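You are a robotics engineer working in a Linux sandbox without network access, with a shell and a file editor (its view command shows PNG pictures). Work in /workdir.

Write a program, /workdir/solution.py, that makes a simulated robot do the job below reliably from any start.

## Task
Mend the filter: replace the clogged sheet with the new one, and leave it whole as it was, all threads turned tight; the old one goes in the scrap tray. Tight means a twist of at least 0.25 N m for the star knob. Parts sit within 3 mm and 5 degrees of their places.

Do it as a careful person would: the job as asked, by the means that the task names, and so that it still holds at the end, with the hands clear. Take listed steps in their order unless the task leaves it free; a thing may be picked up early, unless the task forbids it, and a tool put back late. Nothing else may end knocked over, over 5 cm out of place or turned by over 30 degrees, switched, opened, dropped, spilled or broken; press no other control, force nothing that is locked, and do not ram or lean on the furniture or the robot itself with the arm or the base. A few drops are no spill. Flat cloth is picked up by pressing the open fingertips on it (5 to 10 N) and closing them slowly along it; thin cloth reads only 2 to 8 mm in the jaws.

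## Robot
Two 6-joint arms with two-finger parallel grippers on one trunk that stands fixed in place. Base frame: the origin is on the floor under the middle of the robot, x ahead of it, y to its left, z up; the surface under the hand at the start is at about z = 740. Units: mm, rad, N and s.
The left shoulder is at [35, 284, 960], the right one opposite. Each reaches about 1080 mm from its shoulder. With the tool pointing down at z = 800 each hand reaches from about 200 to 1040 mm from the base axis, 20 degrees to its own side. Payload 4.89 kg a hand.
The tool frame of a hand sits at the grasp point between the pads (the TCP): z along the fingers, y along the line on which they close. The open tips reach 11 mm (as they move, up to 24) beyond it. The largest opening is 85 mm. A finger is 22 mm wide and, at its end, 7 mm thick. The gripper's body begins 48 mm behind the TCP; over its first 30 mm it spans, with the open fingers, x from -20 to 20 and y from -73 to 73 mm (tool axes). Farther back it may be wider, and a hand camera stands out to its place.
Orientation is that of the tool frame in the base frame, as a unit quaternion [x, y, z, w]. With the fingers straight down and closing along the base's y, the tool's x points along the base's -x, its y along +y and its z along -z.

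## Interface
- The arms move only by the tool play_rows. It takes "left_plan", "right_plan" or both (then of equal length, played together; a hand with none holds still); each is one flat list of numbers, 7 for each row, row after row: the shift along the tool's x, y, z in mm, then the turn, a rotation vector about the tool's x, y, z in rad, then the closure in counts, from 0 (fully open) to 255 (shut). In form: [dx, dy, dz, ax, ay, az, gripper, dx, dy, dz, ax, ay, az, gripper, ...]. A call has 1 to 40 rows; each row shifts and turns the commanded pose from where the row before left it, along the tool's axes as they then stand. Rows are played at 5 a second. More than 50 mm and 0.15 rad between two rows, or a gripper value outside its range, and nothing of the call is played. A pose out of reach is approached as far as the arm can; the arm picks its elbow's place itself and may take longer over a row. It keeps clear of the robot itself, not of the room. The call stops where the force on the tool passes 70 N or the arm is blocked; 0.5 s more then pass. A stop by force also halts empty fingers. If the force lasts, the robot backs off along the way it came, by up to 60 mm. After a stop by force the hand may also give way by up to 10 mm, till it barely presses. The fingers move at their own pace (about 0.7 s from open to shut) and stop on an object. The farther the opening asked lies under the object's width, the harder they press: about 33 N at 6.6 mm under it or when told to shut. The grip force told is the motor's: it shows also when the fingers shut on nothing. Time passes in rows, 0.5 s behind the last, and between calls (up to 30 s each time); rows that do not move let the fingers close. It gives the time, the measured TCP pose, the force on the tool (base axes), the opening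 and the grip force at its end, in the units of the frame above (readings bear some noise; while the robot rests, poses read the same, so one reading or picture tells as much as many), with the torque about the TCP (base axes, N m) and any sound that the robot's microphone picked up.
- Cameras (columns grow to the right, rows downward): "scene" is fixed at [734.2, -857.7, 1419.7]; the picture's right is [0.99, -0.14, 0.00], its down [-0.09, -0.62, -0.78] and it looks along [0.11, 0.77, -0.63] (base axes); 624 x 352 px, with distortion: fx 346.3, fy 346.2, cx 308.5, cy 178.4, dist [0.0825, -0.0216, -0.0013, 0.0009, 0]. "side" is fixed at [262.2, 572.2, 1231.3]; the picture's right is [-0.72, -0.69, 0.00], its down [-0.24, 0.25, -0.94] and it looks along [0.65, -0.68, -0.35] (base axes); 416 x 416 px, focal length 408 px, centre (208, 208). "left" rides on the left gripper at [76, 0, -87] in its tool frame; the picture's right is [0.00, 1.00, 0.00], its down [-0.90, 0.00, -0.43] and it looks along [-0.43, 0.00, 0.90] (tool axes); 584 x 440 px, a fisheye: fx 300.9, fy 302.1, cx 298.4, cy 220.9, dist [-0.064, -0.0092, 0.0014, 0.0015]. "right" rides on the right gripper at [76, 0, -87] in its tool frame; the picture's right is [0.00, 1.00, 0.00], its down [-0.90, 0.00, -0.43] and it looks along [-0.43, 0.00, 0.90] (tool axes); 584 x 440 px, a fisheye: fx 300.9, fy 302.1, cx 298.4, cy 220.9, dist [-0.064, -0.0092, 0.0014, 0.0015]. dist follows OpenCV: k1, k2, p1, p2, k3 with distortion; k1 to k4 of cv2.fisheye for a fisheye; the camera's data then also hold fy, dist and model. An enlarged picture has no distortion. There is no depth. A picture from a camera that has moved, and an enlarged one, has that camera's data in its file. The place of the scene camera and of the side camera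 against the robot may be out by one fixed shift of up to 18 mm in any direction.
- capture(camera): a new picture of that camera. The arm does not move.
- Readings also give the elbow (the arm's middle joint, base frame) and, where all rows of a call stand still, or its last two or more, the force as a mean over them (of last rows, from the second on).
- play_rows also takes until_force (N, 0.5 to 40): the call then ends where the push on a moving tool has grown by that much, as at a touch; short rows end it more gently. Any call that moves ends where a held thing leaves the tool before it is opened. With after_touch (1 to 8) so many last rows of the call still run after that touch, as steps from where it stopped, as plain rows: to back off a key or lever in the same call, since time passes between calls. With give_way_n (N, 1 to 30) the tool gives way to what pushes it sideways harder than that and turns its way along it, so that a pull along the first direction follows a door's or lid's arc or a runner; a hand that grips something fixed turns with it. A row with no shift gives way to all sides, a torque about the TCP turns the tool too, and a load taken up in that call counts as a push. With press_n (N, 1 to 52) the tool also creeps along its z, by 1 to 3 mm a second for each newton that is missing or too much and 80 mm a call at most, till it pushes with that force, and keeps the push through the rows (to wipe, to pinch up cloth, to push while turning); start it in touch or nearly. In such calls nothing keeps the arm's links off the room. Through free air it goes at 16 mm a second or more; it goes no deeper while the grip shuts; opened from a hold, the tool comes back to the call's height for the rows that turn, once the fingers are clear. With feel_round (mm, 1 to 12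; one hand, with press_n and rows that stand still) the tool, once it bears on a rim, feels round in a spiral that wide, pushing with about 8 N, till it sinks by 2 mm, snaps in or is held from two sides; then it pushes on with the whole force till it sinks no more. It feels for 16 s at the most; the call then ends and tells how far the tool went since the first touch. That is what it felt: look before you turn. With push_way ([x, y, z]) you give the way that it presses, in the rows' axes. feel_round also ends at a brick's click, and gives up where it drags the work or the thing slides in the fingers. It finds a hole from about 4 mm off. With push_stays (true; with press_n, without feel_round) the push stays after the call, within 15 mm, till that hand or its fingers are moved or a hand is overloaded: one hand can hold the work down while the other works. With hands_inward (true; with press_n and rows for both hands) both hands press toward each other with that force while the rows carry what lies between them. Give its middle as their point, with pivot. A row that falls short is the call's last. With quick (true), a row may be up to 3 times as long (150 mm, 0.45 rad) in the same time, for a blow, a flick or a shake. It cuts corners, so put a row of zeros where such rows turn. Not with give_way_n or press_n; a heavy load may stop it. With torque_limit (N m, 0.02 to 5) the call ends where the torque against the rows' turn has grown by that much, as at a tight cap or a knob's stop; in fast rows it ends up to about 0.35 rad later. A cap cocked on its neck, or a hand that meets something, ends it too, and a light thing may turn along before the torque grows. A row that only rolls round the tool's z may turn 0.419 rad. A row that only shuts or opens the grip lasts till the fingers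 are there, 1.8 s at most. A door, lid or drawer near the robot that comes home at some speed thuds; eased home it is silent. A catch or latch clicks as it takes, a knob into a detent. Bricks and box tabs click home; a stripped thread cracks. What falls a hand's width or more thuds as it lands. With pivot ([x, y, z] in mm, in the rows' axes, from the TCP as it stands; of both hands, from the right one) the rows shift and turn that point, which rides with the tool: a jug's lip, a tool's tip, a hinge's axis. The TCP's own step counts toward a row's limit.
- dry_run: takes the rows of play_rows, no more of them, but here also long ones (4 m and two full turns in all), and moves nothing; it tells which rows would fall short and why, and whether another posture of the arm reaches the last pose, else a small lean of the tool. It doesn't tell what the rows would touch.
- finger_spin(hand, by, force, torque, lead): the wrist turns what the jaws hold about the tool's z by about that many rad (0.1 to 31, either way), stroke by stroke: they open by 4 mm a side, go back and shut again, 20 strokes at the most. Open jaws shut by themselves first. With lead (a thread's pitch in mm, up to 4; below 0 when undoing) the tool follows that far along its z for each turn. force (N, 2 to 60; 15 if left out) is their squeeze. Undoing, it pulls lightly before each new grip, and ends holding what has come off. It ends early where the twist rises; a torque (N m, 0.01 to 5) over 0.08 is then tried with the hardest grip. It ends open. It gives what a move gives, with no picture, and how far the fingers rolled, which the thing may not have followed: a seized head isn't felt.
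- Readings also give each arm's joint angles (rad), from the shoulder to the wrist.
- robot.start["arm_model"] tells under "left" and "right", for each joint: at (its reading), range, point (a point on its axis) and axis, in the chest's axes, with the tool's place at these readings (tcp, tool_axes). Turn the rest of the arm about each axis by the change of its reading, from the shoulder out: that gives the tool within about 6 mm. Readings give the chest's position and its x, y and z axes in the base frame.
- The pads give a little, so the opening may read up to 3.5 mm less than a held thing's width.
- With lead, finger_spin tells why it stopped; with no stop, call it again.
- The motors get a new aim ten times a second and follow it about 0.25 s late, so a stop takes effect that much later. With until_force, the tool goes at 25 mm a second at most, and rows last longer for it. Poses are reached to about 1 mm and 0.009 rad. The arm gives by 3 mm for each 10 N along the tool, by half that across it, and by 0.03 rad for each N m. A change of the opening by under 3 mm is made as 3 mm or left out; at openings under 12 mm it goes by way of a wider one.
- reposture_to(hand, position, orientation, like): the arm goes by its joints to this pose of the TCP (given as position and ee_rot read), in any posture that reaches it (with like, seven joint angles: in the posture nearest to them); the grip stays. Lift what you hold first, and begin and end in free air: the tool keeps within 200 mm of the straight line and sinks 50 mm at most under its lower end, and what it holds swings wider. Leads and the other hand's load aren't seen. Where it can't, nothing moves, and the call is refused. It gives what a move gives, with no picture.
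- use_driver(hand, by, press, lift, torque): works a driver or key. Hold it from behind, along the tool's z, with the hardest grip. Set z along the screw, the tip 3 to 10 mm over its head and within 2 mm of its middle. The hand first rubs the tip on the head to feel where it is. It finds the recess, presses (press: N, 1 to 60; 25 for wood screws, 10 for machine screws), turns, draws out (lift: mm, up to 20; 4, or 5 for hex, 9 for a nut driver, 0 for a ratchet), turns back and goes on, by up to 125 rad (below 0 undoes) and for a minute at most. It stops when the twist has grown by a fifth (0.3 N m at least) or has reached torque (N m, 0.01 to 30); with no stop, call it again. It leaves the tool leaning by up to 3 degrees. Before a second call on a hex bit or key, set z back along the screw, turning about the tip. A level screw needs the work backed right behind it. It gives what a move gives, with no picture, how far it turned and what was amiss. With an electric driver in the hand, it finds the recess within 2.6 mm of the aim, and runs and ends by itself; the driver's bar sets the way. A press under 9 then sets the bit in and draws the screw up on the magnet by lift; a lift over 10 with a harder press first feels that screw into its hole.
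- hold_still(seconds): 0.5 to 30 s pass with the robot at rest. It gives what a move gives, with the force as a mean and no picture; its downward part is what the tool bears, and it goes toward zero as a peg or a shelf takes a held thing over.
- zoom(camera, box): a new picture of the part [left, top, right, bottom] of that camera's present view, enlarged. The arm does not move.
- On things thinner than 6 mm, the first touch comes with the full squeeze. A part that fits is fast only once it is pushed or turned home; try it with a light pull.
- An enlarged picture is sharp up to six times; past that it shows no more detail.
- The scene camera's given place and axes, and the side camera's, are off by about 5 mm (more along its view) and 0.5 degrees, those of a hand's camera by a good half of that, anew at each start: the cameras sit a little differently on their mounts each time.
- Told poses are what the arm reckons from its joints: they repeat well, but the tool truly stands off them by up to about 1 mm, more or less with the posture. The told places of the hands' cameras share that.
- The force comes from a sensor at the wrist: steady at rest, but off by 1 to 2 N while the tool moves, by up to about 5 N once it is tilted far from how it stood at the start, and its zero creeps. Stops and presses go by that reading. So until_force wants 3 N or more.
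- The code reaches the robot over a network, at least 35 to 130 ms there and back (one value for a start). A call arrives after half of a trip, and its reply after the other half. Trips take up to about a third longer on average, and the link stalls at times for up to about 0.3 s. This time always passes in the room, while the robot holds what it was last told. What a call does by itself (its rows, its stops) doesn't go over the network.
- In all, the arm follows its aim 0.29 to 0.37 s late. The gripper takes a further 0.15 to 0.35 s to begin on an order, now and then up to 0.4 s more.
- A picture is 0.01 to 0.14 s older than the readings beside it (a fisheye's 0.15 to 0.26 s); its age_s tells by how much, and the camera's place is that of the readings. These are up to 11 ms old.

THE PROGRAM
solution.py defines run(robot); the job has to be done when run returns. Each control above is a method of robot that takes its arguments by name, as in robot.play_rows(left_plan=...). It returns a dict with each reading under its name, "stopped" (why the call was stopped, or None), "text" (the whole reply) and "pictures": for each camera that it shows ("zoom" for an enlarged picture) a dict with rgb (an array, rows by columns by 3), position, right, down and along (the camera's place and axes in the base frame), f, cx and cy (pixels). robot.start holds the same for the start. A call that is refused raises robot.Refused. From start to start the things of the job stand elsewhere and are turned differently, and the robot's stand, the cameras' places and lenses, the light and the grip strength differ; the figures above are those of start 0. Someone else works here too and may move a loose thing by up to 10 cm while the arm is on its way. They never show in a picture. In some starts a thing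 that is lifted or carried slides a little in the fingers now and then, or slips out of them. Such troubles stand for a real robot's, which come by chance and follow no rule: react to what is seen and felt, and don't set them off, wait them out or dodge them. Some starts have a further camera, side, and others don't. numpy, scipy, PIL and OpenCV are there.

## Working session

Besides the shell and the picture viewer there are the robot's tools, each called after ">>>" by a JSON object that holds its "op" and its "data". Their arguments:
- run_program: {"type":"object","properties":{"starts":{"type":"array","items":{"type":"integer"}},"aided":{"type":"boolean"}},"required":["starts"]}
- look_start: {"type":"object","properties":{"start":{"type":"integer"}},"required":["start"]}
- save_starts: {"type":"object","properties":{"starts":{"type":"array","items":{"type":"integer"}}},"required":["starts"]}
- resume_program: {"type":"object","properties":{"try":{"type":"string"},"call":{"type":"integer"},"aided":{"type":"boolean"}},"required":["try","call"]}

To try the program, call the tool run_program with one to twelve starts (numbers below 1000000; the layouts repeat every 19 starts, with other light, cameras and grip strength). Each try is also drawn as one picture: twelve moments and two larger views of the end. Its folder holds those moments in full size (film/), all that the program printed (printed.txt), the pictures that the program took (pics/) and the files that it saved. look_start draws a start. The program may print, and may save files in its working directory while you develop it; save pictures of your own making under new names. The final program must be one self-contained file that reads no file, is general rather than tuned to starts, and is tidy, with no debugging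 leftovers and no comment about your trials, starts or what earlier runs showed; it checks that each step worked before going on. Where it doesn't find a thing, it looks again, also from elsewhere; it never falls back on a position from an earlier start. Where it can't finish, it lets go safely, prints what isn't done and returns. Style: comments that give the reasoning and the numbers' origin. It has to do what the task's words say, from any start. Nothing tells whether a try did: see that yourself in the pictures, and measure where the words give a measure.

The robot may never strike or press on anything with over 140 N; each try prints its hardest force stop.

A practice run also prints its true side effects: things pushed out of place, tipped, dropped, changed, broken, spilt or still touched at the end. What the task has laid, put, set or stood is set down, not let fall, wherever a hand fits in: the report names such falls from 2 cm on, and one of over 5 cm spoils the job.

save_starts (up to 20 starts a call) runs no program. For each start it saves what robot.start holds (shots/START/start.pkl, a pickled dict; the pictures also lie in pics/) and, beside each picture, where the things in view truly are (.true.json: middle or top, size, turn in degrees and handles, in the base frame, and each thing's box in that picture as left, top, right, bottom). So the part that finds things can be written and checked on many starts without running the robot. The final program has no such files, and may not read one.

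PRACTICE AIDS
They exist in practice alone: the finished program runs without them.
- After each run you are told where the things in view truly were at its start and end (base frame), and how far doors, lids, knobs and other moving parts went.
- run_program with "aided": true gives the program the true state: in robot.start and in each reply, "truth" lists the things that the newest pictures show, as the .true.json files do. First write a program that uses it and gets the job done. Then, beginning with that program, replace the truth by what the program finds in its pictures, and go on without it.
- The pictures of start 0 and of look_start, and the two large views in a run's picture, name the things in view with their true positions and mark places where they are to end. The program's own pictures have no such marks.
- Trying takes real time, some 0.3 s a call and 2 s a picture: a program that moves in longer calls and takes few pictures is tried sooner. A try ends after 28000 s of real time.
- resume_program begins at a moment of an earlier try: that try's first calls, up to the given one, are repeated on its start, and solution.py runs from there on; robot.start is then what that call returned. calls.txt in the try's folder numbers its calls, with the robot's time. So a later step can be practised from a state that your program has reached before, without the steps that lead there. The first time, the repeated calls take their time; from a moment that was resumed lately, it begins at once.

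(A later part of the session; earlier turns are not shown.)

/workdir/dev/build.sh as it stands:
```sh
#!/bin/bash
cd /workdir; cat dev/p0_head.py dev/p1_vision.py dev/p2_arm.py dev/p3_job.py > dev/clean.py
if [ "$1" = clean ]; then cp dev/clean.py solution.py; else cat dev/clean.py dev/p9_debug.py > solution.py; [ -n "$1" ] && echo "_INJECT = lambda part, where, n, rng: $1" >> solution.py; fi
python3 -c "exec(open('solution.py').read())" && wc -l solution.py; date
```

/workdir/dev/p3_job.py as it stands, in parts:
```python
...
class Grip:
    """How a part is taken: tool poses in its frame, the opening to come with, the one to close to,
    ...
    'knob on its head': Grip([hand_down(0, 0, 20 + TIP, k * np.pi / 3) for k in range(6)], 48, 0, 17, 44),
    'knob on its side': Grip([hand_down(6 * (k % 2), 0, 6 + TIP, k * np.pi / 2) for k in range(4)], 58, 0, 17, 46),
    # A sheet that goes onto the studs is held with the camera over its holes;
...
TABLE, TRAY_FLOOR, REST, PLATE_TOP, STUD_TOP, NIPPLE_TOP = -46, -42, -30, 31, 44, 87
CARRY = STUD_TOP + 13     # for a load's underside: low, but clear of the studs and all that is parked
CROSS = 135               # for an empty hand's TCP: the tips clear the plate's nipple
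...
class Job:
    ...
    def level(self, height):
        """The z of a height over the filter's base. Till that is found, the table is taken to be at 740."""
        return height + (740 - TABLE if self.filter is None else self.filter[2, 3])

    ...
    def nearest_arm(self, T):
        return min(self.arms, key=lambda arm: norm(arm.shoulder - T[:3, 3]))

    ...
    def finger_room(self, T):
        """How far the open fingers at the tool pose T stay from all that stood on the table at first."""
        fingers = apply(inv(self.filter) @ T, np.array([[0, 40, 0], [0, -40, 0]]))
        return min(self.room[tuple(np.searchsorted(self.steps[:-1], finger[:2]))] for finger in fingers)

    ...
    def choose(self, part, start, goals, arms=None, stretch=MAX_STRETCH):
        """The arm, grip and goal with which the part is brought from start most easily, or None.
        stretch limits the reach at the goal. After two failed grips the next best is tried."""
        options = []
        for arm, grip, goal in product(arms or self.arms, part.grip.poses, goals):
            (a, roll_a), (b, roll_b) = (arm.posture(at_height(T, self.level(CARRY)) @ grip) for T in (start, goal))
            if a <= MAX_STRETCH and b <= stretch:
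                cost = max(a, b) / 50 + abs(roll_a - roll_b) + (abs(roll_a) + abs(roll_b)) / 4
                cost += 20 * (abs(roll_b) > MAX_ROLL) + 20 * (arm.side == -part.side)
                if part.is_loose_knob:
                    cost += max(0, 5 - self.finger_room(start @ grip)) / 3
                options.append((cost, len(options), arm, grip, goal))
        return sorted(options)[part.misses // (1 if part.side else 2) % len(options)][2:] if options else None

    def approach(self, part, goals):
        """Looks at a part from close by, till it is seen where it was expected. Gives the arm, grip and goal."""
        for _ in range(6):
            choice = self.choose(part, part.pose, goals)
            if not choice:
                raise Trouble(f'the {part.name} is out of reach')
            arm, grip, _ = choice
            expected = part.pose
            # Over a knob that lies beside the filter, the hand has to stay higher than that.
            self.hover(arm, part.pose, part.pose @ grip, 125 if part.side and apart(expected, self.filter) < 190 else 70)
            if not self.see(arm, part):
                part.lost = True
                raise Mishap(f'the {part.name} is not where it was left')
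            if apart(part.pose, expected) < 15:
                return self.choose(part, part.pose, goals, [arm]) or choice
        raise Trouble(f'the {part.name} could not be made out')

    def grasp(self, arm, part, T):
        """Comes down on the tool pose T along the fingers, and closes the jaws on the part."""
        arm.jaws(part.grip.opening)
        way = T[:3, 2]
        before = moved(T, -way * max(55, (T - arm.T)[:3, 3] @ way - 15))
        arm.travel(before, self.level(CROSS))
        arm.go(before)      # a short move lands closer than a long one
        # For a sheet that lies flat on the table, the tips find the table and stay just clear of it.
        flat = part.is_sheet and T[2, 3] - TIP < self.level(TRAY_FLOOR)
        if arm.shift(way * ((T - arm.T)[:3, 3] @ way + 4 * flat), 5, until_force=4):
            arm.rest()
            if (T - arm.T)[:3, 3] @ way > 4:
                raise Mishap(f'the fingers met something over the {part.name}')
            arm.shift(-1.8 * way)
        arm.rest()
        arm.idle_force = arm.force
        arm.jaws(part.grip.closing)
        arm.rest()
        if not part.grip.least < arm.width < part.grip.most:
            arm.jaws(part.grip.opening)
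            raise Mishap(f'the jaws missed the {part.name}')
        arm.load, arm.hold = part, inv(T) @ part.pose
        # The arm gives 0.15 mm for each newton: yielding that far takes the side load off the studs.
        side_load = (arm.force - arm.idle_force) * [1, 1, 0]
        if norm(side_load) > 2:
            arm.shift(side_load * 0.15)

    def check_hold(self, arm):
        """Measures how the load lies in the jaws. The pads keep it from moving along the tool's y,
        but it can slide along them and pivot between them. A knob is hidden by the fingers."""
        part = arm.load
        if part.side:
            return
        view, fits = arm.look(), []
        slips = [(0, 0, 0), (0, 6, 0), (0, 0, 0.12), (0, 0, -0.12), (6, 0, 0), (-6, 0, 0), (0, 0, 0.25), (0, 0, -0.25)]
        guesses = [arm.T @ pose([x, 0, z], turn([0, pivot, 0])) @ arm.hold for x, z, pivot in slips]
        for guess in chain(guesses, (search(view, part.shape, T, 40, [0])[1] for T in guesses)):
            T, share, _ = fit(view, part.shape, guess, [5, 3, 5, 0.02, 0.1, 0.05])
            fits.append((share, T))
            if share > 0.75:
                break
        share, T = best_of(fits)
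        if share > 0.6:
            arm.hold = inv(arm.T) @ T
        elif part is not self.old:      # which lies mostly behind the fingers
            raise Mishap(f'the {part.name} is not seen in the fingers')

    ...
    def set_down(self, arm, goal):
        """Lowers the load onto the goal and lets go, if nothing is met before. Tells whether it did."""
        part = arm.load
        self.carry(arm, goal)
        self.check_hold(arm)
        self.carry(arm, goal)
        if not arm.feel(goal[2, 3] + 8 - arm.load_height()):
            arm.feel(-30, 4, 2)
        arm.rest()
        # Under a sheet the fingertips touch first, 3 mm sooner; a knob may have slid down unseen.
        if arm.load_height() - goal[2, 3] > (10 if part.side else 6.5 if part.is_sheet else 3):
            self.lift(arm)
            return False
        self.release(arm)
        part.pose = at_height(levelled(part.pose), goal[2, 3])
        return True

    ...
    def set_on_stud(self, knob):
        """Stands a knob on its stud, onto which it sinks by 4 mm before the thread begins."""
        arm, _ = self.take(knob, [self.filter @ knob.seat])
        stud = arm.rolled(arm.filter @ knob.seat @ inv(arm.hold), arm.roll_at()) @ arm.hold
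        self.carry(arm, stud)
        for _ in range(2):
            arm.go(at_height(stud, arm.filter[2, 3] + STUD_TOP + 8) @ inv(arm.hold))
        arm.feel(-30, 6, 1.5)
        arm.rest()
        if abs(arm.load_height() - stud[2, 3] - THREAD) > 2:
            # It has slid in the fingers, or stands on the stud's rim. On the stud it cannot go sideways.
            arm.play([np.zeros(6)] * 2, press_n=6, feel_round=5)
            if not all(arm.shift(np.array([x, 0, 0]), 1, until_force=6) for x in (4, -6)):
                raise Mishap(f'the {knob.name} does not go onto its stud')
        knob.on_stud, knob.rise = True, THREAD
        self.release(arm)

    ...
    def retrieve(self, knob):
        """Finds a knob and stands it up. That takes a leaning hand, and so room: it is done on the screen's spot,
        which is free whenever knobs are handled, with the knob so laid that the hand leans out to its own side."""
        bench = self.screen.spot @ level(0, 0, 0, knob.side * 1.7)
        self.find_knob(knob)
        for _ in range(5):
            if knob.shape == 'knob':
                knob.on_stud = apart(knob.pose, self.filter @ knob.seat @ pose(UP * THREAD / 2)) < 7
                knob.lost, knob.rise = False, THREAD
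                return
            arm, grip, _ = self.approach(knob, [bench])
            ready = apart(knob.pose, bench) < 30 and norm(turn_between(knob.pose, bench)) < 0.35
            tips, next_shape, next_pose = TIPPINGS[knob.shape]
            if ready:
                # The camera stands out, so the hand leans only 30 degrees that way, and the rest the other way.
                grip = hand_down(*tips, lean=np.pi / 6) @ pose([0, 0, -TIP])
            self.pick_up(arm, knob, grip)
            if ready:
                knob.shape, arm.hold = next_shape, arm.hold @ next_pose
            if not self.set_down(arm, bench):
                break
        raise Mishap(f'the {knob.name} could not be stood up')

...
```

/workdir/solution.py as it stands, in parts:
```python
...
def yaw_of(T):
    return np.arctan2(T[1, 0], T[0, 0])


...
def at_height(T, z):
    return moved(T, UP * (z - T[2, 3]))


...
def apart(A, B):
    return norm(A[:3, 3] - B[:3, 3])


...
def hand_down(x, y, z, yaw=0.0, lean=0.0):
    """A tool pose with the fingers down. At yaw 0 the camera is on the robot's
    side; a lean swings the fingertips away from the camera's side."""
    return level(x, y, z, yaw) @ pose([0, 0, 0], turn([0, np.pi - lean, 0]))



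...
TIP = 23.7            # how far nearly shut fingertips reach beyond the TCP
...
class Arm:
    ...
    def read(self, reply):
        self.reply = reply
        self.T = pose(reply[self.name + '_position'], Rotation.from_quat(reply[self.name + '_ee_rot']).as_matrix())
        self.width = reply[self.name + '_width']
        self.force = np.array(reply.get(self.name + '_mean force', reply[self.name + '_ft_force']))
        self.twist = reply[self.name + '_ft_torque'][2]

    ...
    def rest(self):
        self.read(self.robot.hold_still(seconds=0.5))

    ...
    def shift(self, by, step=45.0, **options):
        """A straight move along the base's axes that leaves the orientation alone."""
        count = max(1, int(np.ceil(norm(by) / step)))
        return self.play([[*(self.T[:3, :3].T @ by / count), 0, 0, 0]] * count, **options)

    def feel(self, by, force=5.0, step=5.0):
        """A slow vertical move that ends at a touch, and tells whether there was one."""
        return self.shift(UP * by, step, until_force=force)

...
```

```bash
cd /workdir/dev; cp p3_job.py p3_v4.py; python3 - <<'E'
s=open('p3_job.py').read()
def rep(a,b,n=1):
    global s
    assert s.count(a)==n,(a,s.count(a))
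    s=s.replace(a,b)
rep("CARRY = STUD_TOP + 13     # for a load's underside: low, but clear of the studs and all that is parked",
    "CARRY = STUD_TOP + 20     # for a load's underside: low, but clear of the studs even if it slides down the pads")
rep("Grip([hand_down(6 * (k % 2), 0, 6 + TIP, k * np.pi / 2) for k in range(4)], 58, 0, 17, 46)",
    "Grip([hand_down(6 * (k % 4 > 0), 0, 6 + TIP, k * np.pi / 4) for k in range(8)], 58, 0, 17, 48)")
rep("""                    cost += max(0, 5 - self.finger_room(start @ grip)) / 3
""","""                    cost += max(0, 5 - self.finger_room(start @ grip)) / 2
                if part.shape == 'knob on its side':
                    cost += 3 * abs(np.sin(2 * yaw_of(grip)))     # a grip across its corners is the last choice
""")
rep("""    def approach(self, part, goals):""","""    def approach(self, part, goals, arms=None):""")
rep("choice = self.choose(part, part.pose, goals)\n","choice = self.choose(part, part.pose, goals, arms)\n")
rep("""        if arm.shift(way * ((T - arm.T)[:3, 3] @ way + 4 * flat), 5, until_force=4):
            arm.rest()
            if (T - arm.T)[:3, 3] @ way > 4:
""","""        if arm.shift((T - arm.T)[:3, 3] + 4 * flat * way, 5, until_force=4):
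            arm.rest()
            # A fallen knob is high enough to be taken with a finger standing on something beside it.
            if (T - arm.T)[:3, 3] @ way > (9 if part.shape.startswith('knob on') else 4):
""")
rep("arm.load, arm.hold = part, inv(T) @ part.pose","arm.load, arm.hold = part, inv(at_height(T, arm.T[2, 3]) if part.is_loose_knob else T) @ part.pose")
rep("slips = [(0, 0, 0), (0, 6, 0), (0, 0, 0.12), (0, 0, -0.12), (6, 0, 0), (-6, 0, 0), (0, 0, 0.25), (0, 0, -0.25)]",
    "slips = [(0, 0, 0), (0, 6, 0), (0, 12, 0), (6, 0, 0), (-6, 0, 0)]\n        slips += [(0, 0, pivot) for pivot in (0.12, -0.12, 0.25, -0.25)]")
rep("> (10 if part.side else 6.5 if part.is_sheet else 3)","> (18 if part.side else 6.5 if part.is_sheet else 3)")
rep("""arm.filter[2, 3] + STUD_TOP + 8) @ inv(arm.hold))
        arm.feel(-30, 6, 1.5)""","""arm.filter[2, 3] + STUD_TOP + 15) @ inv(arm.hold))
        arm.feel(-37, 6, 1.5)""")
rep("""        which is free whenever knobs are handled, with the knob so laid that the hand leans out to its own side.\"\"\"
        bench = self.screen.spot @ level(0, 0, 0, knob.side * 1.7)
""","""        which is free whenever knobs are handled, with the knob so laid that the nearer hand leans to its own side.\"\"\"
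        tipper = self.nearest_arm(self.screen.spot)
        bench = self.screen.spot @ level(0, 0, 0, tipper.side * 1.7)
""")
rep("""            arm, grip, _ = self.approach(knob, [bench])
            ready = apart(knob.pose, bench) < 30 and""","""            arm, grip, _ = self.approach(knob, [bench], [tipper] if apart(knob.pose, bench) < 60 else None)
            ready = arm is tipper and apart(knob.pose, bench) < 30 and""")
open('p3_job.py','w').write(s)
E
./build.sh; cat t_knob.py >> ../solution.py
```

```text
1381 solution.py
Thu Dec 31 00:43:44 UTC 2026
```

>>> {"op": "run_program", "data": {"starts": [8,1,3,12,15,17], "aided": true}}

```text
start 8: the program ran to its end; ended at 2223 s after 1164 calls; force stops 0; side effects: filter knob on the floor; picture: runs/023_start8/film.png
truly, at the start (base frame, mm): new sheet middle [921.0, 315.0, 758.0], turned -72.0 degrees; hop screen middle [860.0, 50.0, 806.0], turned -90.0 degrees; filter frame middle [860.0, 50.0, 797.0], turned -90.0 degrees; pressure plate middle [860.0, 50.0, 840.0], turned -90.0 degrees; star knob middle [860.0, 118.0, 833.0], turned -90.0 degrees; star knob middle [860.0, -18.0, 833.0], turned -90.0 degrees; clogged sheet middle [860.0, 50.0, 788.0], turned -90.0 degrees; scrap tray top [880.0, -270.0, 744.0], turned -90.0 degrees
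truly, at the end (base frame, mm): new sheet middle [921.0, 315.0, 758.0], turned -72.0 degrees; hop screen middle [860.0, 50.0, 806.0], turned -90.0 degrees; filter frame middle [860.0, 50.0, 797.0], turned -90.0 degrees; pressure plate middle [860.0, 50.0, 840.0], turned -90.0 degrees; star knob middle [860.0, 118.0, 833.0], turned -90.0 degrees; star knob middle [552.0, -690.0, 20.0], turned -30.0 degrees; clogged sheet middle [860.0, 50.0, 788.0], turned -90.0 degrees; scrap tray top [883.0, -293.0, 744.0], turned -86.0 degrees
Mishap: nothing is felt where a thing was seen
Mishap: the jaws missed the right knob
0 fell ([877.0, -360.0, 770.0], 159.0, 133) parked ([686.0, -290.0, 756.0], -60.0, 0)
Mishap: the right knob has left the fingers
1 fell ([776.0, -138.0, 756.0], 14.0, 180) parked ([686.0, -289.0, 756.0], 119.0, 0)
Mishap: the right knob has left the fingers
Mishap: the right knob has left the fingers
Mishap: the right knob has left the fingers
2 fell ([740.0, -421.0, 760.0], -11.0, 90) parked ([685.0, -291.0, 756.0], 195.0, 0)
Mishap: the right knob has left the fingers
3 fell ([859.0, -16.0, 865.0], 198.0, 1) parked ([685.0, -290.0, 756.0], 60.0, 0)
4 TROUBLE the right knob was not found [([860.0, 118.0, 833.0], 0.0, 0), ([552.0, -690.0, 20.0], 60.0, 90)]
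Done: the new sheet is in, both knobs are tight, and the old sheet lies in the tray.

start 1: the program ran to its end; ended at 1391 s after 738 calls; force stops 0; side effects: none; picture: runs/023_start1/film.png
truly, at the start (base frame, mm): new sheet middle [881.0, 352.0, 758.0], turned -65.0 degrees; hop screen middle [810.0, 0.0, 806.0], turned -90.0 degrees; filter frame middle [810.0, 0.0, 797.0], turned -90.0 degrees; pressure plate middle [810.0, 0.0, 840.0], turned -90.0 degrees; star knob middle [810.0, 68.0, 833.0], turned -90.0 degrees; star knob middle [810.0, -68.0, 833.0], turned -90.0 degrees; clogged sheet middle [810.0, 0.0, 788.0], turned -90.0 degrees; scrap tray top [830.0, -320.0, 744.0], turned -90.0 degrees; scrap tray middle [830.0, -320.0, 755.0], turned -90.0 degrees; sheet rest middle [791.0, 309.0, 748.0], turned -65.0 degrees
truly, at the end (base frame, mm): new sheet middle [881.0, 352.0, 758.0], turned -65.0 degrees; hop screen middle [810.0, 0.0, 806.0], turned -90.0 degrees; filter frame middle [810.0, 0.0, 797.0], turned -90.0 degrees; pressure plate middle [810.0, 0.0, 840.0], turned -90.0 degrees; star knob middle [810.0, 68.0, 833.0], turned -90.0 degrees; star knob middle [754.0, -508.0, 756.0], turned -48.0 degrees; clogged sheet middle [810.0, 0.0, 788.0], turned -90.0 degrees; scrap tray top [832.0, -347.0, 744.0], turned -87.0 degrees
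0 fell ([774.0, -149.0, 760.0], 79.0, 90) parked ([752.0, -507.0, 756.0], -78.0, 0)
1 fell ([804.0, -192.0, 758.0], -66.0, 66) parked ([752.0, -507.0, 756.0], 101.0, 0)
2 fell ([738.0, -184.0, 756.0], 173.0, 0) parked ([751.0, -509.0, 756.0], 221.0, 0)
Mishap: the fingers met something over the right knob
3 fell ([716.0, -219.0, 757.0], 46.0, 60) parked ([754.0, -508.0, 756.0], 102.0, 0)
Mishap: the fingers met something over the right knob
Mishap: the fingers met something over the right knob
4 fell ([852.0, -212.0, 757.0], -24.0, 60) parked ([754.0, -508.0, 756.0], 42.0, 0)
Done: the new sheet is in, both knobs are tight, and the old sheet lies in the tray.

start 3: the program ran to its end; ended at 1602 s after 878 calls; force stops 0; side effects: none; picture: runs/023_start3/film.png
truly, at the start (base frame, mm): new sheet middle [873.0, 308.0, 758.0], turned -89.0 degrees; hop screen middle [810.0, 50.0, 806.0], turned -90.0 degrees; filter frame middle [810.0, 50.0, 797.0], turned -90.0 degrees; pressure plate middle [810.0, 50.0, 840.0], turned -90.0 degrees; star knob middle [810.0, 118.0, 833.0], turned -90.0 degrees; star knob middle [810.0, -18.0, 833.0], turned -90.0 degrees; clogged sheet middle [810.0, 50.0, 788.0], turned -90.0 degrees; scrap tray top [830.0, -270.0, 744.0], turned -90.0 degrees; sheet rest middle [773.0, 307.0, 748.0], turned -89.0 degrees
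truly, at the end (base frame, mm): new sheet middle [873.0, 316.0, 758.0], turned -88.0 degrees; hop screen middle [810.0, 50.0, 806.0], turned -90.0 degrees; filter frame middle [810.0, 50.0, 797.0], turned -90.0 degrees; pressure plate middle [810.0, 50.0, 840.0], turned -90.0 degrees; star knob middle [635.0, 209.0, 756.0], turned 82.0 degrees; star knob middle [810.0, -18.0, 833.0], turned -90.0 degrees; clogged sheet middle [810.0, 50.0, 788.0], turned -90.0 degrees; scrap tray top [830.0, -270.0, 744.0], turned -90.0 degrees; sheet rest middle [773.0, 311.0, 748.0], turned -91.0 degrees
0 fell ([795.0, 127.0, 833.0], 108.0, 0) parked ([634.0, 208.0, 756.0], 172.0, 0)
Mishap: the jaws missed the left knob
Mishap: the left knob is not where it was left
1 fell ([920.0, 210.0, 756.0], 122.0, 180) parked ([635.0, 210.0, 756.0], -68.0, 0)
2 fell ([811.0, 118.0, 867.0], -73.0, 0) parked ([634.0, 209.0, 756.0], 168.0, 0)
Mishap: the left knob has left the fingers
Mishap: the left knob has left the fingers
3 fell ([627.0, 215.0, 758.0], 84.0, 176) parked ([636.0, 209.0, 756.0], 172.0, 0)
4 fell ([736.0, 113.0, 765.0], 215.0, 113) parked ([635.0, 209.0, 756.0], 172.0, 0)
Done: the new sheet is in, both knobs are tight, and the old sheet lies in the tray.

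start 12: the program ran to its end; ended at 1443 s after 791 calls; force stops 0; side effects: none; picture: runs/023_start12/film.png
truly, at the start (base frame, mm): new sheet middle [863.0, 242.0, 758.0], turned -88.0 degrees; hop screen middle [810.0, 0.0, 806.0], turned -90.0 degrees; filter frame middle [810.0, 0.0, 797.0], turned -90.0 degrees; pressure plate middle [810.0, 0.0, 840.0], turned -90.0 degrees; star knob middle [810.0, 68.0, 833.0], turned -90.0 degrees; star knob middle [810.0, -68.0, 833.0], turned -90.0 degrees; clogged sheet middle [810.0, 0.0, 788.0], turned -90.0 degrees; scrap tray top [830.0, -320.0, 744.0], turned -90.0 degrees; scrap tray middle [830.0, -320.0, 755.0], turned -90.0 degrees; sheet rest middle [763.0, 239.0, 748.0], turned -88.0 degrees
truly, at the end (base frame, mm): new sheet middle [863.0, 242.0, 758.0], turned -88.0 degrees; hop screen middle [810.0, 0.0, 806.0], turned -90.0 degrees; filter frame middle [810.0, 0.0, 797.0], turned -90.0 degrees; pressure plate middle [810.0, 0.0, 840.0], turned -90.0 degrees; star knob middle [810.0, 68.0, 833.0], turned -90.0 degrees; star knob middle [637.0, -341.0, 756.0], turned -34.0 degrees; clogged sheet middle [810.0, 0.0, 788.0], turned -90.0 degrees; scrap tray top [830.0, -326.0, 744.0], turned -89.0 degrees
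0 fell ([629.0, -127.0, 757.0], -68.0, 60) parked ([637.0, -340.0, 756.0], -5.0, 0)
1 fell ([697.0, -74.0, 760.0], -18.0, 90) parked ([637.0, -339.0, 756.0], 55.0, 0)
2 fell ([855.0, -184.0, 760.0], 181.0, 90) parked ([636.0, -341.0, 756.0], 115.0, 0)
Mishap: the jaws missed the right knob
3 fell ([784.0, -174.0, 756.0], 32.0, 180) parked ([637.0, -340.0, 756.0], 115.0, 0)
4 fell ([854.0, -164.0, 760.0], 193.0, 90) parked ([637.0, -341.0, 756.0], 56.0, 0)
Done: the new sheet is in, both knobs are tight, and the old sheet lies in the tray.

start 15: the program ran to its end; ended at 1381 s after 770 calls; force stops 0; side effects: none; picture: runs/023_start15/film.png
truly, at the start (base frame, mm): new sheet middle [876.0, 276.0, 758.0], turned -105.0 degrees; hop screen middle [810.0, 0.0, 806.0], turned -90.0 degrees; filter frame middle [810.0, 0.0, 797.0], turned -90.0 degrees; pressure plate middle [810.0, 0.0, 840.0], turned -90.0 degrees; star knob middle [810.0, 68.0, 833.0], turned -90.0 degrees; star knob middle [810.0, -68.0, 833.0], turned -90.0 degrees; clogged sheet middle [810.0, 0.0, 788.0], turned -90.0 degrees; scrap tray top [830.0, -320.0, 744.0], turned -90.0 degrees; sheet rest middle [779.0, 302.0, 748.0], turned -105.0 degrees; scrap tray middle [830.0, -320.0, 755.0], turned -90.0 degrees
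truly, at the end (base frame, mm): new sheet middle [898.0, 292.0, 758.0], turned -111.0 degrees; hop screen middle [810.0, 0.0, 806.0], turned -90.0 degrees; filter frame middle [810.0, 0.0, 797.0], turned -90.0 degrees; pressure plate middle [810.0, 0.0, 840.0], turned -90.0 degrees; star knob middle [634.0, 168.0, 756.0], turned 138.0 degrees; star knob middle [810.0, -68.0, 833.0], turned -90.0 degrees; clogged sheet middle [810.0, 0.0, 788.0], turned -90.0 degrees; scrap tray top [830.0, -320.0, 744.0], turned -90.0 degrees
0 fell ([763.0, 163.0, 756.0], 142.0, 180) parked ([634.0, 168.0, 756.0], -11.0, 0)
1 fell ([660.0, 144.0, 757.0], 15.0, 60) parked ([634.0, 167.0, 756.0], -71.0, 0)
2 fell ([692.0, 207.0, 756.0], 151.0, 180) parked ([635.0, 168.0, 756.0], 169.0, 0)
3 fell ([793.0, 198.0, 760.0], -49.0, 90) parked ([635.0, 167.0, 756.0], 48.0, 0)
4 fell ([836.0, 202.0, 757.0], -20.0, 60) parked ([634.0, 168.0, 756.0], 228.0, 0)
Done: the new sheet is in, both knobs are tight, and the old sheet lies in the tray.

start 17: the program ran to its end; ended at 1769 s after 912 calls; force stops 0; side effects: none; picture: runs/023_start17/film.png
truly, at the start (base frame, mm): new sheet middle [879.0, 169.0, 758.0], turned -74.0 degrees; hop screen middle [860.0, -50.0, 806.0], turned -90.0 degrees; filter frame middle [860.0, -50.0, 797.0], turned -90.0 degrees; pressure plate middle [860.0, -50.0, 840.0], turned -90.0 degrees; star knob middle [860.0, 18.0, 833.0], turned -90.0 degrees; star knob middle [860.0, -118.0, 833.0], turned -90.0 degrees; clogged sheet middle [860.0, -50.0, 788.0], turned -90.0 degrees; scrap tray top [880.0, -370.0, 744.0], turned -90.0 degrees; sheet rest middle [783.0, 142.0, 748.0], turned -74.0 degrees; scrap tray middle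 [880.0, -370.0, 755.0], turned -90.0 degrees
truly, at the end (base frame, mm): new sheet middle [879.0, 169.0, 758.0], turned -74.0 degrees; hop screen middle [860.0, -50.0, 806.0], turned -90.0 degrees; filter frame middle [860.0, -50.0, 797.0], turned -90.0 degrees; pressure plate middle [860.0, -50.0, 840.0], turned -90.0 degrees; star knob middle [860.0, 18.0, 833.0], turned -90.0 degrees; star knob middle [800.0, -562.0, 756.0], turned 129.0 degrees; clogged sheet middle [860.0, -50.0, 788.0], turned -90.0 degrees; scrap tray top [879.0, -375.0, 744.0], turned -89.0 degrees
Mishap: the right knob has left the fingers
0 fell ([811.0, -179.0, 760.0], -69.0, 90) parked ([799.0, -561.0, 756.0], 38.0, 0)
Mishap: the right knob has left the fingers
1 fell ([895.0, -234.0, 756.0], -86.0, 180) parked ([800.0, -562.0, 756.0], 153.0, 0)
Mishap: nothing is felt where a thing was seen
Mishap: the right knob has left the fingers
2 fell ([866.0, -209.0, 757.0], -47.0, 180) parked ([801.0, -560.0, 756.0], 39.0, 0)
3 fell ([775.0, -141.0, 756.0], 159.0, 180) parked ([801.0, -560.0, 756.0], 218.0, 0)
4 fell ([679.0, -249.0, 760.0], 103.0, 90) parked ([800.0, -562.0, 756.0], 219.0, 0)
Done: the new sheet is in, both knobs are tight, and the old sheet lies in the tray.
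```

```bash
cd /workdir/dev; ./build.sh
```

```text
1381 solution.py
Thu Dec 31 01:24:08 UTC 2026
```

>>> {"op": "run_program", "data": {"starts": [100,101,102,103,104,105,106,107,108,109,110,111], "aided": true}}

```text
start 100: the program ran to its end; ended at 1238 s after 731 calls; force stops 0; side effects: none; picture: runs/024_start100/film.png
truly, at the start (base frame, mm): new sheet middle [898.0, 378.0, 758.0], turned -82.0 degrees; hop screen middle [810.0, 100.0, 806.0], turned -90.0 degrees; filter frame middle [810.0, 100.0, 797.0], turned -90.0 degrees; pressure plate middle [810.0, 100.0, 840.0], turned -90.0 degrees; star knob middle [810.0, 168.0, 833.0], turned -90.0 degrees; star knob middle [810.0, 32.0, 833.0], turned -90.0 degrees; clogged sheet middle [810.0, 100.0, 788.0], turned -90.0 degrees; scrap tray top [830.0, -220.0, 744.0], turned -90.0 degrees; sheet rest middle [799.0, 365.0, 748.0], turned -82.0 degrees
truly, at the end (base frame, mm): new sheet middle [809.0, 99.0, 788.0], turned -90.0 degrees; hop screen middle [810.0, 100.0, 806.0], turned -90.0 degrees; filter frame middle [810.0, 100.0, 797.0], turned -90.0 degrees; pressure plate middle [810.0, 100.0, 840.0], turned -90.0 degrees; star knob middle [810.0, 168.0, 833.0], turned -48.0 degrees; star knob middle [810.0, 32.0, 833.0], turned -16.0 degrees; clogged sheet middle [832.0, -220.0, 746.0], turned -90.0 degrees; scrap tray top [830.0, -220.0, 744.0], turned -90.0 degrees
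Mishap: the screen has left the fingers
Done: the new sheet is in, both knobs are tight, and the old sheet lies in the tray.

start 101: the program ran to its end; ended at 1175 s after 693 calls; force stops 0; side effects: none; picture: runs/024_start101/film.png
truly, at the start (base frame, mm): new sheet middle [863.0, 316.0, 758.0], turned -107.0 degrees; hop screen middle [810.0, 100.0, 806.0], turned -90.0 degrees; filter frame middle [810.0, 100.0, 797.0], turned -90.0 degrees; pressure plate middle [810.0, 100.0, 840.0], turned -90.0 degrees; star knob middle [810.0, 168.0, 833.0], turned -90.0 degrees; star knob middle [810.0, 32.0, 833.0], turned -90.0 degrees; clogged sheet middle [810.0, 100.0, 788.0], turned -90.0 degrees; scrap tray top [830.0, -220.0, 744.0], turned -90.0 degrees
truly, at the end (base frame, mm): new sheet middle [810.0, 100.0, 788.0], turned -90.0 degrees; hop screen middle [810.0, 99.0, 806.0], turned -90.0 degrees; filter frame middle [810.0, 100.0, 797.0], turned -90.0 degrees; pressure plate middle [810.0, 99.0, 840.0], turned -90.0 degrees; star knob middle [810.0, 168.0, 833.0], turned -51.0 degrees; star knob middle [810.0, 32.0, 833.0], turned -16.0 degrees; clogged sheet middle [829.0, -220.0, 746.0], turned -90.0 degrees; scrap tray top [830.0, -220.0, 744.0], turned -90.0 degrees; sheet rest middle [767.0, 345.0, 748.0], turned -107.0 degrees
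Done: the new sheet is in, both knobs are tight, and the old sheet lies in the tray.

start 102: the program ran to its end; ended at 1316 s after 770 calls; force stops 0; side effects: none; picture: runs/024_start102/film.png
truly, at the start (base frame, mm): new sheet middle [933.0, 219.0, 758.0], turned -107.0 degrees; hop screen middle [860.0, 0.0, 806.0], turned -90.0 degrees; filter frame middle [860.0, 0.0, 797.0], turned -90.0 degrees; pressure plate middle [860.0, 0.0, 840.0], turned -90.0 degrees; star knob middle [860.0, 68.0, 833.0], turned -90.0 degrees; star knob middle [860.0, -68.0, 833.0], turned -90.0 degrees; clogged sheet middle [860.0, 0.0, 788.0], turned -90.0 degrees; scrap tray top [880.0, -320.0, 744.0], turned -90.0 degrees; sheet rest middle [837.0, 249.0, 748.0], turned -107.0 degrees
truly, at the end (base frame, mm): new sheet middle [860.0, 0.0, 788.0], turned -90.0 degrees; hop screen middle [859.0, 0.0, 806.0], turned -90.0 degrees; filter frame middle [860.0, 0.0, 797.0], turned -90.0 degrees; pressure plate middle [861.0, 0.0, 840.0], turned -90.0 degrees; star knob middle [860.0, 68.0, 833.0], turned 7.0 degrees; star knob middle [860.0, -68.0, 833.0], turned -42.0 degrees; clogged sheet middle [881.0, -322.0, 746.0], turned -90.0 degrees; scrap tray top [880.0, -320.0, 744.0], turned -90.0 degrees
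Mishap: the plate has left the fingers
Mishap: the jaws have caught something with the right knob
Done: the new sheet is in, both knobs are tight, and the old sheet lies in the tray.

start 103: the program ran to its end; ended at 650 s after 360 calls; force stops 0; side effects: none; picture: runs/024_start103/film.png
truly, at the start (base frame, mm): new sheet middle [921.0, 315.0, 758.0], turned -72.0 degrees; hop screen middle [860.0, 50.0, 806.0], turned -90.0 degrees; filter frame middle [860.0, 50.0, 797.0], turned -90.0 degrees; pressure plate middle [860.0, 50.0, 840.0], turned -90.0 degrees; star knob middle [860.0, 118.0, 833.0], turned -90.0 degrees; star knob middle [860.0, -18.0, 833.0], turned -90.0 degrees; clogged sheet middle [860.0, 50.0, 788.0], turned -90.0 degrees; scrap tray top [880.0, -270.0, 744.0], turned -90.0 degrees; scrap tray middle [880.0, -270.0, 755.0], turned -90.0 degrees; sheet rest middle [826.0, 284.0, 748.0], turned -72.0 degrees
truly, at the end (base frame, mm): new sheet middle [921.0, 315.0, 758.0], turned -72.0 degrees; hop screen middle [687.0, 49.0, 742.0], turned -90.0 degrees; filter frame middle [667.0, 406.0, 747.0], turned -90.0 degrees; pressure plate middle [686.0, -143.0, 772.0], turned -90.0 degrees; star knob middle [783.0, 390.0, 756.0], turned -21.0 degrees; star knob middle [686.0, -290.0, 756.0], turned -31.0 degrees; clogged sheet middle [664.0, 319.0, 757.0], turned -90.0 degrees; scrap tray top [880.0, -270.0, 744.0], turned -90.0 degrees
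Mishap: the old sheet does not go into the tray
Stopped, as the old sheet is out of reach. Not done: lay the old sheet in the tray; put on the new sheet; put on the frame; put on the screen; put on the plate; screw on the right knob; screw on the left knob; check the right knob; check the left knob; check the tray

start 104: the program ran to its end; ended at 1185 s after 709 calls; force stops 0; side effects: none; picture: runs/024_start104/film.png
truly, at the start (base frame, mm): new sheet middle [850.0, 251.0, 758.0], turned -97.0 degrees; hop screen middle [810.0, 50.0, 806.0], turned -90.0 degrees; filter frame middle [810.0, 50.0, 797.0], turned -90.0 degrees; pressure plate middle [810.0, 50.0, 840.0], turned -90.0 degrees; star knob middle [810.0, 118.0, 833.0], turned -90.0 degrees; star knob middle [810.0, -18.0, 833.0], turned -90.0 degrees; clogged sheet middle [810.0, 50.0, 788.0], turned -90.0 degrees; scrap tray top [830.0, -270.0, 744.0], turned -90.0 degrees; sheet rest middle [750.0, 262.0, 748.0], turned -97.0 degrees; scrap tray middle [830.0, -270.0, 755.0], turned -90.0 degrees
truly, at the end (base frame, mm): new sheet middle [810.0, 50.0, 788.0], turned -90.0 degrees; hop screen middle [811.0, 49.0, 806.0], turned -90.0 degrees; filter frame middle [810.0, 51.0, 797.0], turned -90.0 degrees; pressure plate middle [811.0, 50.0, 840.0], turned -90.0 degrees; star knob middle [810.0, 118.0, 833.0], turned -53.0 degrees; star knob middle [810.0, -18.0, 833.0], turned -38.0 degrees; clogged sheet middle [830.0, -271.0, 746.0], turned -90.0 degrees; scrap tray top [830.0, -270.0, 744.0], turned -90.0 degrees; sheet rest middle [750.0, 262.0, 748.0], turned -97.0 degrees
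Done: the new sheet is in, both knobs are tight, and the old sheet lies in the tray.

start 105: the program ran to its end; ended at 1199 s after 692 calls; force stops 0; side effects: none; picture: runs/024_start105/film.png
truly, at the start (base frame, mm): new sheet middle [893.0, 153.0, 758.0], turned -80.0 degrees; hop screen middle [860.0, -50.0, 806.0], turned -90.0 degrees; filter frame middle [860.0, -50.0, 797.0], turned -90.0 degrees; pressure plate middle [860.0, -50.0, 840.0], turned -90.0 degrees; star knob middle [860.0, 18.0, 833.0], turned -90.0 degrees; star knob middle [860.0, -118.0, 833.0], turned -90.0 degrees; clogged sheet middle [860.0, -50.0, 788.0], turned -90.0 degrees; scrap tray top [880.0, -370.0, 744.0], turned -90.0 degrees; sheet rest middle [794.0, 135.0, 748.0], turned -80.0 degrees; scrap tray middle [880.0, -370.0, 755.0], turned -90.0 degrees
truly, at the end (base frame, mm): new sheet middle [860.0, -50.0, 788.0], turned -90.0 degrees; hop screen middle [860.0, -51.0, 806.0], turned -90.0 degrees; filter frame middle [860.0, -51.0, 797.0], turned -90.0 degrees; pressure plate middle [860.0, -50.0, 840.0], turned -90.0 degrees; star knob middle [860.0, 18.0, 833.0], turned 4.0 degrees; star knob middle [860.0, -118.0, 833.0], turned -45.0 degrees; clogged sheet middle [881.0, -371.0, 746.0], turned -90.0 degrees; scrap tray top [880.0, -370.0, 744.0], turned -90.0 degrees
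Done: the new sheet is in, both knobs are tight, and the old sheet lies in the tray.

start 106: the program ran to its end; ended at 720 s after 397 calls; force stops 0; side effects: none; picture: runs/024_start106/film.png
truly, at the start (base frame, mm): new sheet middle [974.0, 242.0, 758.0], turned -98.0 degrees; hop screen middle [810.0, 0.0, 806.0], turned -90.0 degrees; filter frame middle [810.0, 0.0, 797.0], turned -90.0 degrees; pressure plate middle [810.0, 0.0, 840.0], turned -90.0 degrees; star knob middle [810.0, 68.0, 833.0], turned -90.0 degrees; star knob middle [810.0, -68.0, 833.0], turned -90.0 degrees; clogged sheet middle [810.0, 0.0, 788.0], turned -90.0 degrees; scrap tray top [830.0, -320.0, 744.0], turned -90.0 degrees; scrap tray middle [830.0, -320.0, 755.0], turned -90.0 degrees
truly, at the end (base frame, mm): new sheet middle [974.0, 242.0, 758.0], turned -98.0 degrees; hop screen middle [637.0, -2.0, 742.0], turned -90.0 degrees; filter frame middle [635.0, -193.0, 747.0], turned -90.0 degrees; pressure plate middle [634.0, 193.0, 772.0], turned -90.0 degrees; star knob middle [643.0, 344.0, 757.0], turned 35.0 degrees; star knob middle [634.0, -341.0, 756.0], turned 144.0 degrees; clogged sheet middle [683.0, 318.0, 771.0], turned -91.0 degrees; scrap tray top [830.0, -320.0, 744.0], turned -90.0 degrees
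Mishap: the right knob has left the fingers
Mishap: the old sheet does not go into the tray
Stopped, as the old sheet is out of reach. Not done: lay the old sheet in the tray; put on the new sheet; put on the frame; put on the screen; put on the plate; screw on the right knob; screw on the left knob; check the right knob; check the left knob; check the tray

start 107: the program ran to its end; ended at 1390 s after 816 calls; force stops 0; side effects: none; picture: runs/024_start107/film.png
truly, at the start (base frame, mm): new sheet middle [863.0, 242.0, 758.0], turned -88.0 degrees; hop screen middle [810.0, 0.0, 806.0], turned -90.0 degrees; filter frame middle [810.0, 0.0, 797.0], turned -90.0 degrees; pressure plate middle [810.0, 0.0, 840.0], turned -90.0 degrees; star knob middle [810.0, 68.0, 833.0], turned -90.0 degrees; star knob middle [810.0, -68.0, 833.0], turned -90.0 degrees; clogged sheet middle [810.0, 0.0, 788.0], turned -90.0 degrees; scrap tray top [830.0, -320.0, 744.0], turned -90.0 degrees; sheet rest middle [763.0, 239.0, 748.0], turned -88.0 degrees
truly, at the end (base frame, mm): new sheet middle [809.0, 0.0, 788.0], turned -90.0 degrees; hop screen middle [810.0, -1.0, 806.0], turned -90.0 degrees; filter frame middle [809.0, 0.0, 797.0], turned -90.0 degrees; pressure plate middle [810.0, 0.0, 840.0], turned -90.0 degrees; star knob middle [810.0, 68.0, 833.0], turned -174.0 degrees; star knob middle [810.0, -68.0, 833.0], turned -42.0 degrees; clogged sheet middle [831.0, -320.0, 746.0], turned -90.0 degrees; scrap tray top [830.0, -320.0, 744.0], turned -90.0 degrees
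Mishap: the left knob has left the fingers
Mishap: the frame has left the fingers
Done: the new sheet is in, both knobs are tight, and the old sheet lies in the tray.

start 108: the program ran to its end; ended at 1479 s after 857 calls; force stops 0; side effects: none; picture: runs/024_start108/film.png
truly, at the start (base frame, mm): new sheet middle [894.0, 141.0, 758.0], turned -108.0 degrees; hop screen middle [860.0, -100.0, 806.0], turned -90.0 degrees; filter frame middle [860.0, -100.0, 797.0], turned -90.0 degrees; pressure plate middle [860.0, -100.0, 840.0], turned -90.0 degrees; star knob middle [860.0, -32.0, 833.0], turned -90.0 degrees; star knob middle [860.0, -168.0, 833.0], turned -90.0 degrees; clogged sheet middle [860.0, -100.0, 788.0], turned -90.0 degrees; scrap tray top [880.0, -420.0, 744.0], turned -90.0 degrees
truly, at the end (base frame, mm): new sheet middle [860.0, -99.0, 788.0], turned -90.0 degrees; hop screen middle [860.0, -100.0, 806.0], turned -90.0 degrees; filter frame middle [860.0, -100.0, 797.0], turned -90.0 degrees; pressure plate middle [860.0, -100.0, 840.0], turned -90.0 degrees; star knob middle [860.0, -32.0, 833.0], turned -83.0 degrees; star knob middle [860.0, -168.0, 833.0], turned -45.0 degrees; clogged sheet middle [880.0, -421.0, 746.0], turned -91.0 degrees; scrap tray top [880.0, -420.0, 744.0], turned -90.0 degrees
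Mishap: the left knob has left the fingers
Mishap: the plate has left the fingers
Mishap: the frame has left the fingers
Mishap: the new sheet has left the fingers
Done: the new sheet is in, both knobs are tight, and the old sheet lies in the tray.

start 109: the program ran to its end; ended at 1174 s after 708 calls; force stops 0; side effects: none; picture: runs/024_start109/film.png
truly, at the start (base frame, mm): new sheet middle [894.0, 277.0, 758.0], turned -105.0 degrees; hop screen middle [810.0, 0.0, 806.0], turned -90.0 degrees; filter frame middle [810.0, 0.0, 797.0], turned -90.0 degrees; pressure plate middle [810.0, 0.0, 840.0], turned -90.0 degrees; star knob middle [810.0, 68.0, 833.0], turned -90.0 degrees; star knob middle [810.0, -68.0, 833.0], turned -90.0 degrees; clogged sheet middle [810.0, 0.0, 788.0], turned -90.0 degrees; scrap tray top [830.0, -320.0, 744.0], turned -90.0 degrees; sheet rest middle [798.0, 302.0, 748.0], turned -105.0 degrees
truly, at the end (base frame, mm): new sheet middle [810.0, -1.0, 788.0], turned -90.0 degrees; hop screen middle [809.0, 0.0, 806.0], turned -90.0 degrees; filter frame middle [810.0, 0.0, 797.0], turned -90.0 degrees; pressure plate middle [811.0, -1.0, 840.0], turned -90.0 degrees; star knob middle [810.0, 68.0, 833.0], turned 6.0 degrees; star knob middle [810.0, -68.0, 833.0], turned -40.0 degrees; clogged sheet middle [829.0, -320.0, 746.0], turned -90.0 degrees; scrap tray top [830.0, -320.0, 744.0], turned -90.0 degrees
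Done: the new sheet is in, both knobs are tight, and the old sheet lies in the tray.

start 110: the program ran to its end; ended at 1141 s after 662 calls; force stops 0; side effects: none; picture: runs/024_start110/film.png
truly, at the start (base frame, mm): new sheet middle [876.0, 276.0, 758.0], turned -105.0 degrees; hop screen middle [810.0, 0.0, 806.0], turned -90.0 degrees; filter frame middle [810.0, 0.0, 797.0], turned -90.0 degrees; pressure plate middle [810.0, 0.0, 840.0], turned -90.0 degrees; star knob middle [810.0, 68.0, 833.0], turned -90.0 degrees; star knob middle [810.0, -68.0, 833.0], turned -90.0 degrees; clogged sheet middle [810.0, 0.0, 788.0], turned -90.0 degrees; scrap tray top [830.0, -320.0, 744.0], turned -90.0 degrees; scrap tray middle [830.0, -320.0, 755.0], turned -90.0 degrees; sheet rest middle [779.0, 302.0, 748.0], turned -105.0 degrees
truly, at the end (base frame, mm): new sheet middle [876.0, 276.0, 758.0], turned -105.0 degrees; hop screen middle [637.0, 1.0, 742.0], turned -90.0 degrees; filter frame middle [635.0, -388.0, 747.0], turned -90.0 degrees; pressure plate middle [635.0, -192.0, 772.0], turned -90.0 degrees; star knob middle [633.0, 172.0, 756.0], turned 20.0 degrees; star knob middle [751.0, -506.0, 756.0], turned -47.0 degrees; clogged sheet middle [593.0, 321.0, 752.0], turned -94.0 degrees; scrap tray top [830.0, -320.0, 744.0], turned -90.0 degrees
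Mishap: the screen has left the fingers
Mishap: the old sheet does not go into the tray
Mishap: the old sheet does not go into the tray
Mishap: the old sheet does not go into the tray
Mishap: the old sheet does not go into the tray
Mishap: the old sheet is not where it was left
Mishap: the jaws missed the old sheet
Mishap: the jaws missed the old sheet
Mishap: the jaws missed the old sheet
Stopped, as it went wrong time after time. Not done: lay the old sheet in the tray; put on the new sheet; put on the frame; put on the screen; put on the plate; screw on the right knob; screw on the left knob; check the right knob; check the left knob; check the tray

start 111: the program ran to its end; ended at 657 s after 371 calls; force stops 0; side effects: none; picture: runs/024_start111/film.png
truly, at the start (base frame, mm): new sheet middle [882.0, 235.0, 758.0], turned -83.0 degrees; hop screen middle [810.0, -50.0, 806.0], turned -90.0 degrees; filter frame middle [810.0, -50.0, 797.0], turned -90.0 degrees; pressure plate middle [810.0, -50.0, 840.0], turned -90.0 degrees; star knob middle [810.0, 18.0, 833.0], turned -90.0 degrees; star knob middle [810.0, -118.0, 833.0], turned -90.0 degrees; clogged sheet middle [810.0, -50.0, 788.0], turned -90.0 degrees; scrap tray top [830.0, -370.0, 744.0], turned -90.0 degrees; scrap tray middle [830.0, -370.0, 755.0], turned -90.0 degrees
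truly, at the end (base frame, mm): new sheet middle [882.0, 235.0, 758.0], turned -83.0 degrees; hop screen middle [637.0, -51.0, 742.0], turned -90.0 degrees; filter frame middle [634.0, -437.0, 747.0], turned -90.0 degrees; pressure plate middle [633.0, -243.0, 772.0], turned -90.0 degrees; star knob middle [635.0, 107.0, 756.0], turned 13.0 degrees; star knob middle [750.0, -563.0, 756.0], turned -53.0 degrees; clogged sheet middle [700.0, 294.0, 754.0], turned -90.0 degrees; scrap tray top [830.0, -370.0, 744.0], turned -90.0 degrees
Mishap: the old sheet does not go into the tray
Stopped, as the old sheet is out of reach. Not done: lay the old sheet in the tray; put on the new sheet; put on the frame; put on the screen; put on the plate; screw on the right knob; screw on the left knob; check the right knob; check the left knob; check the tray
```

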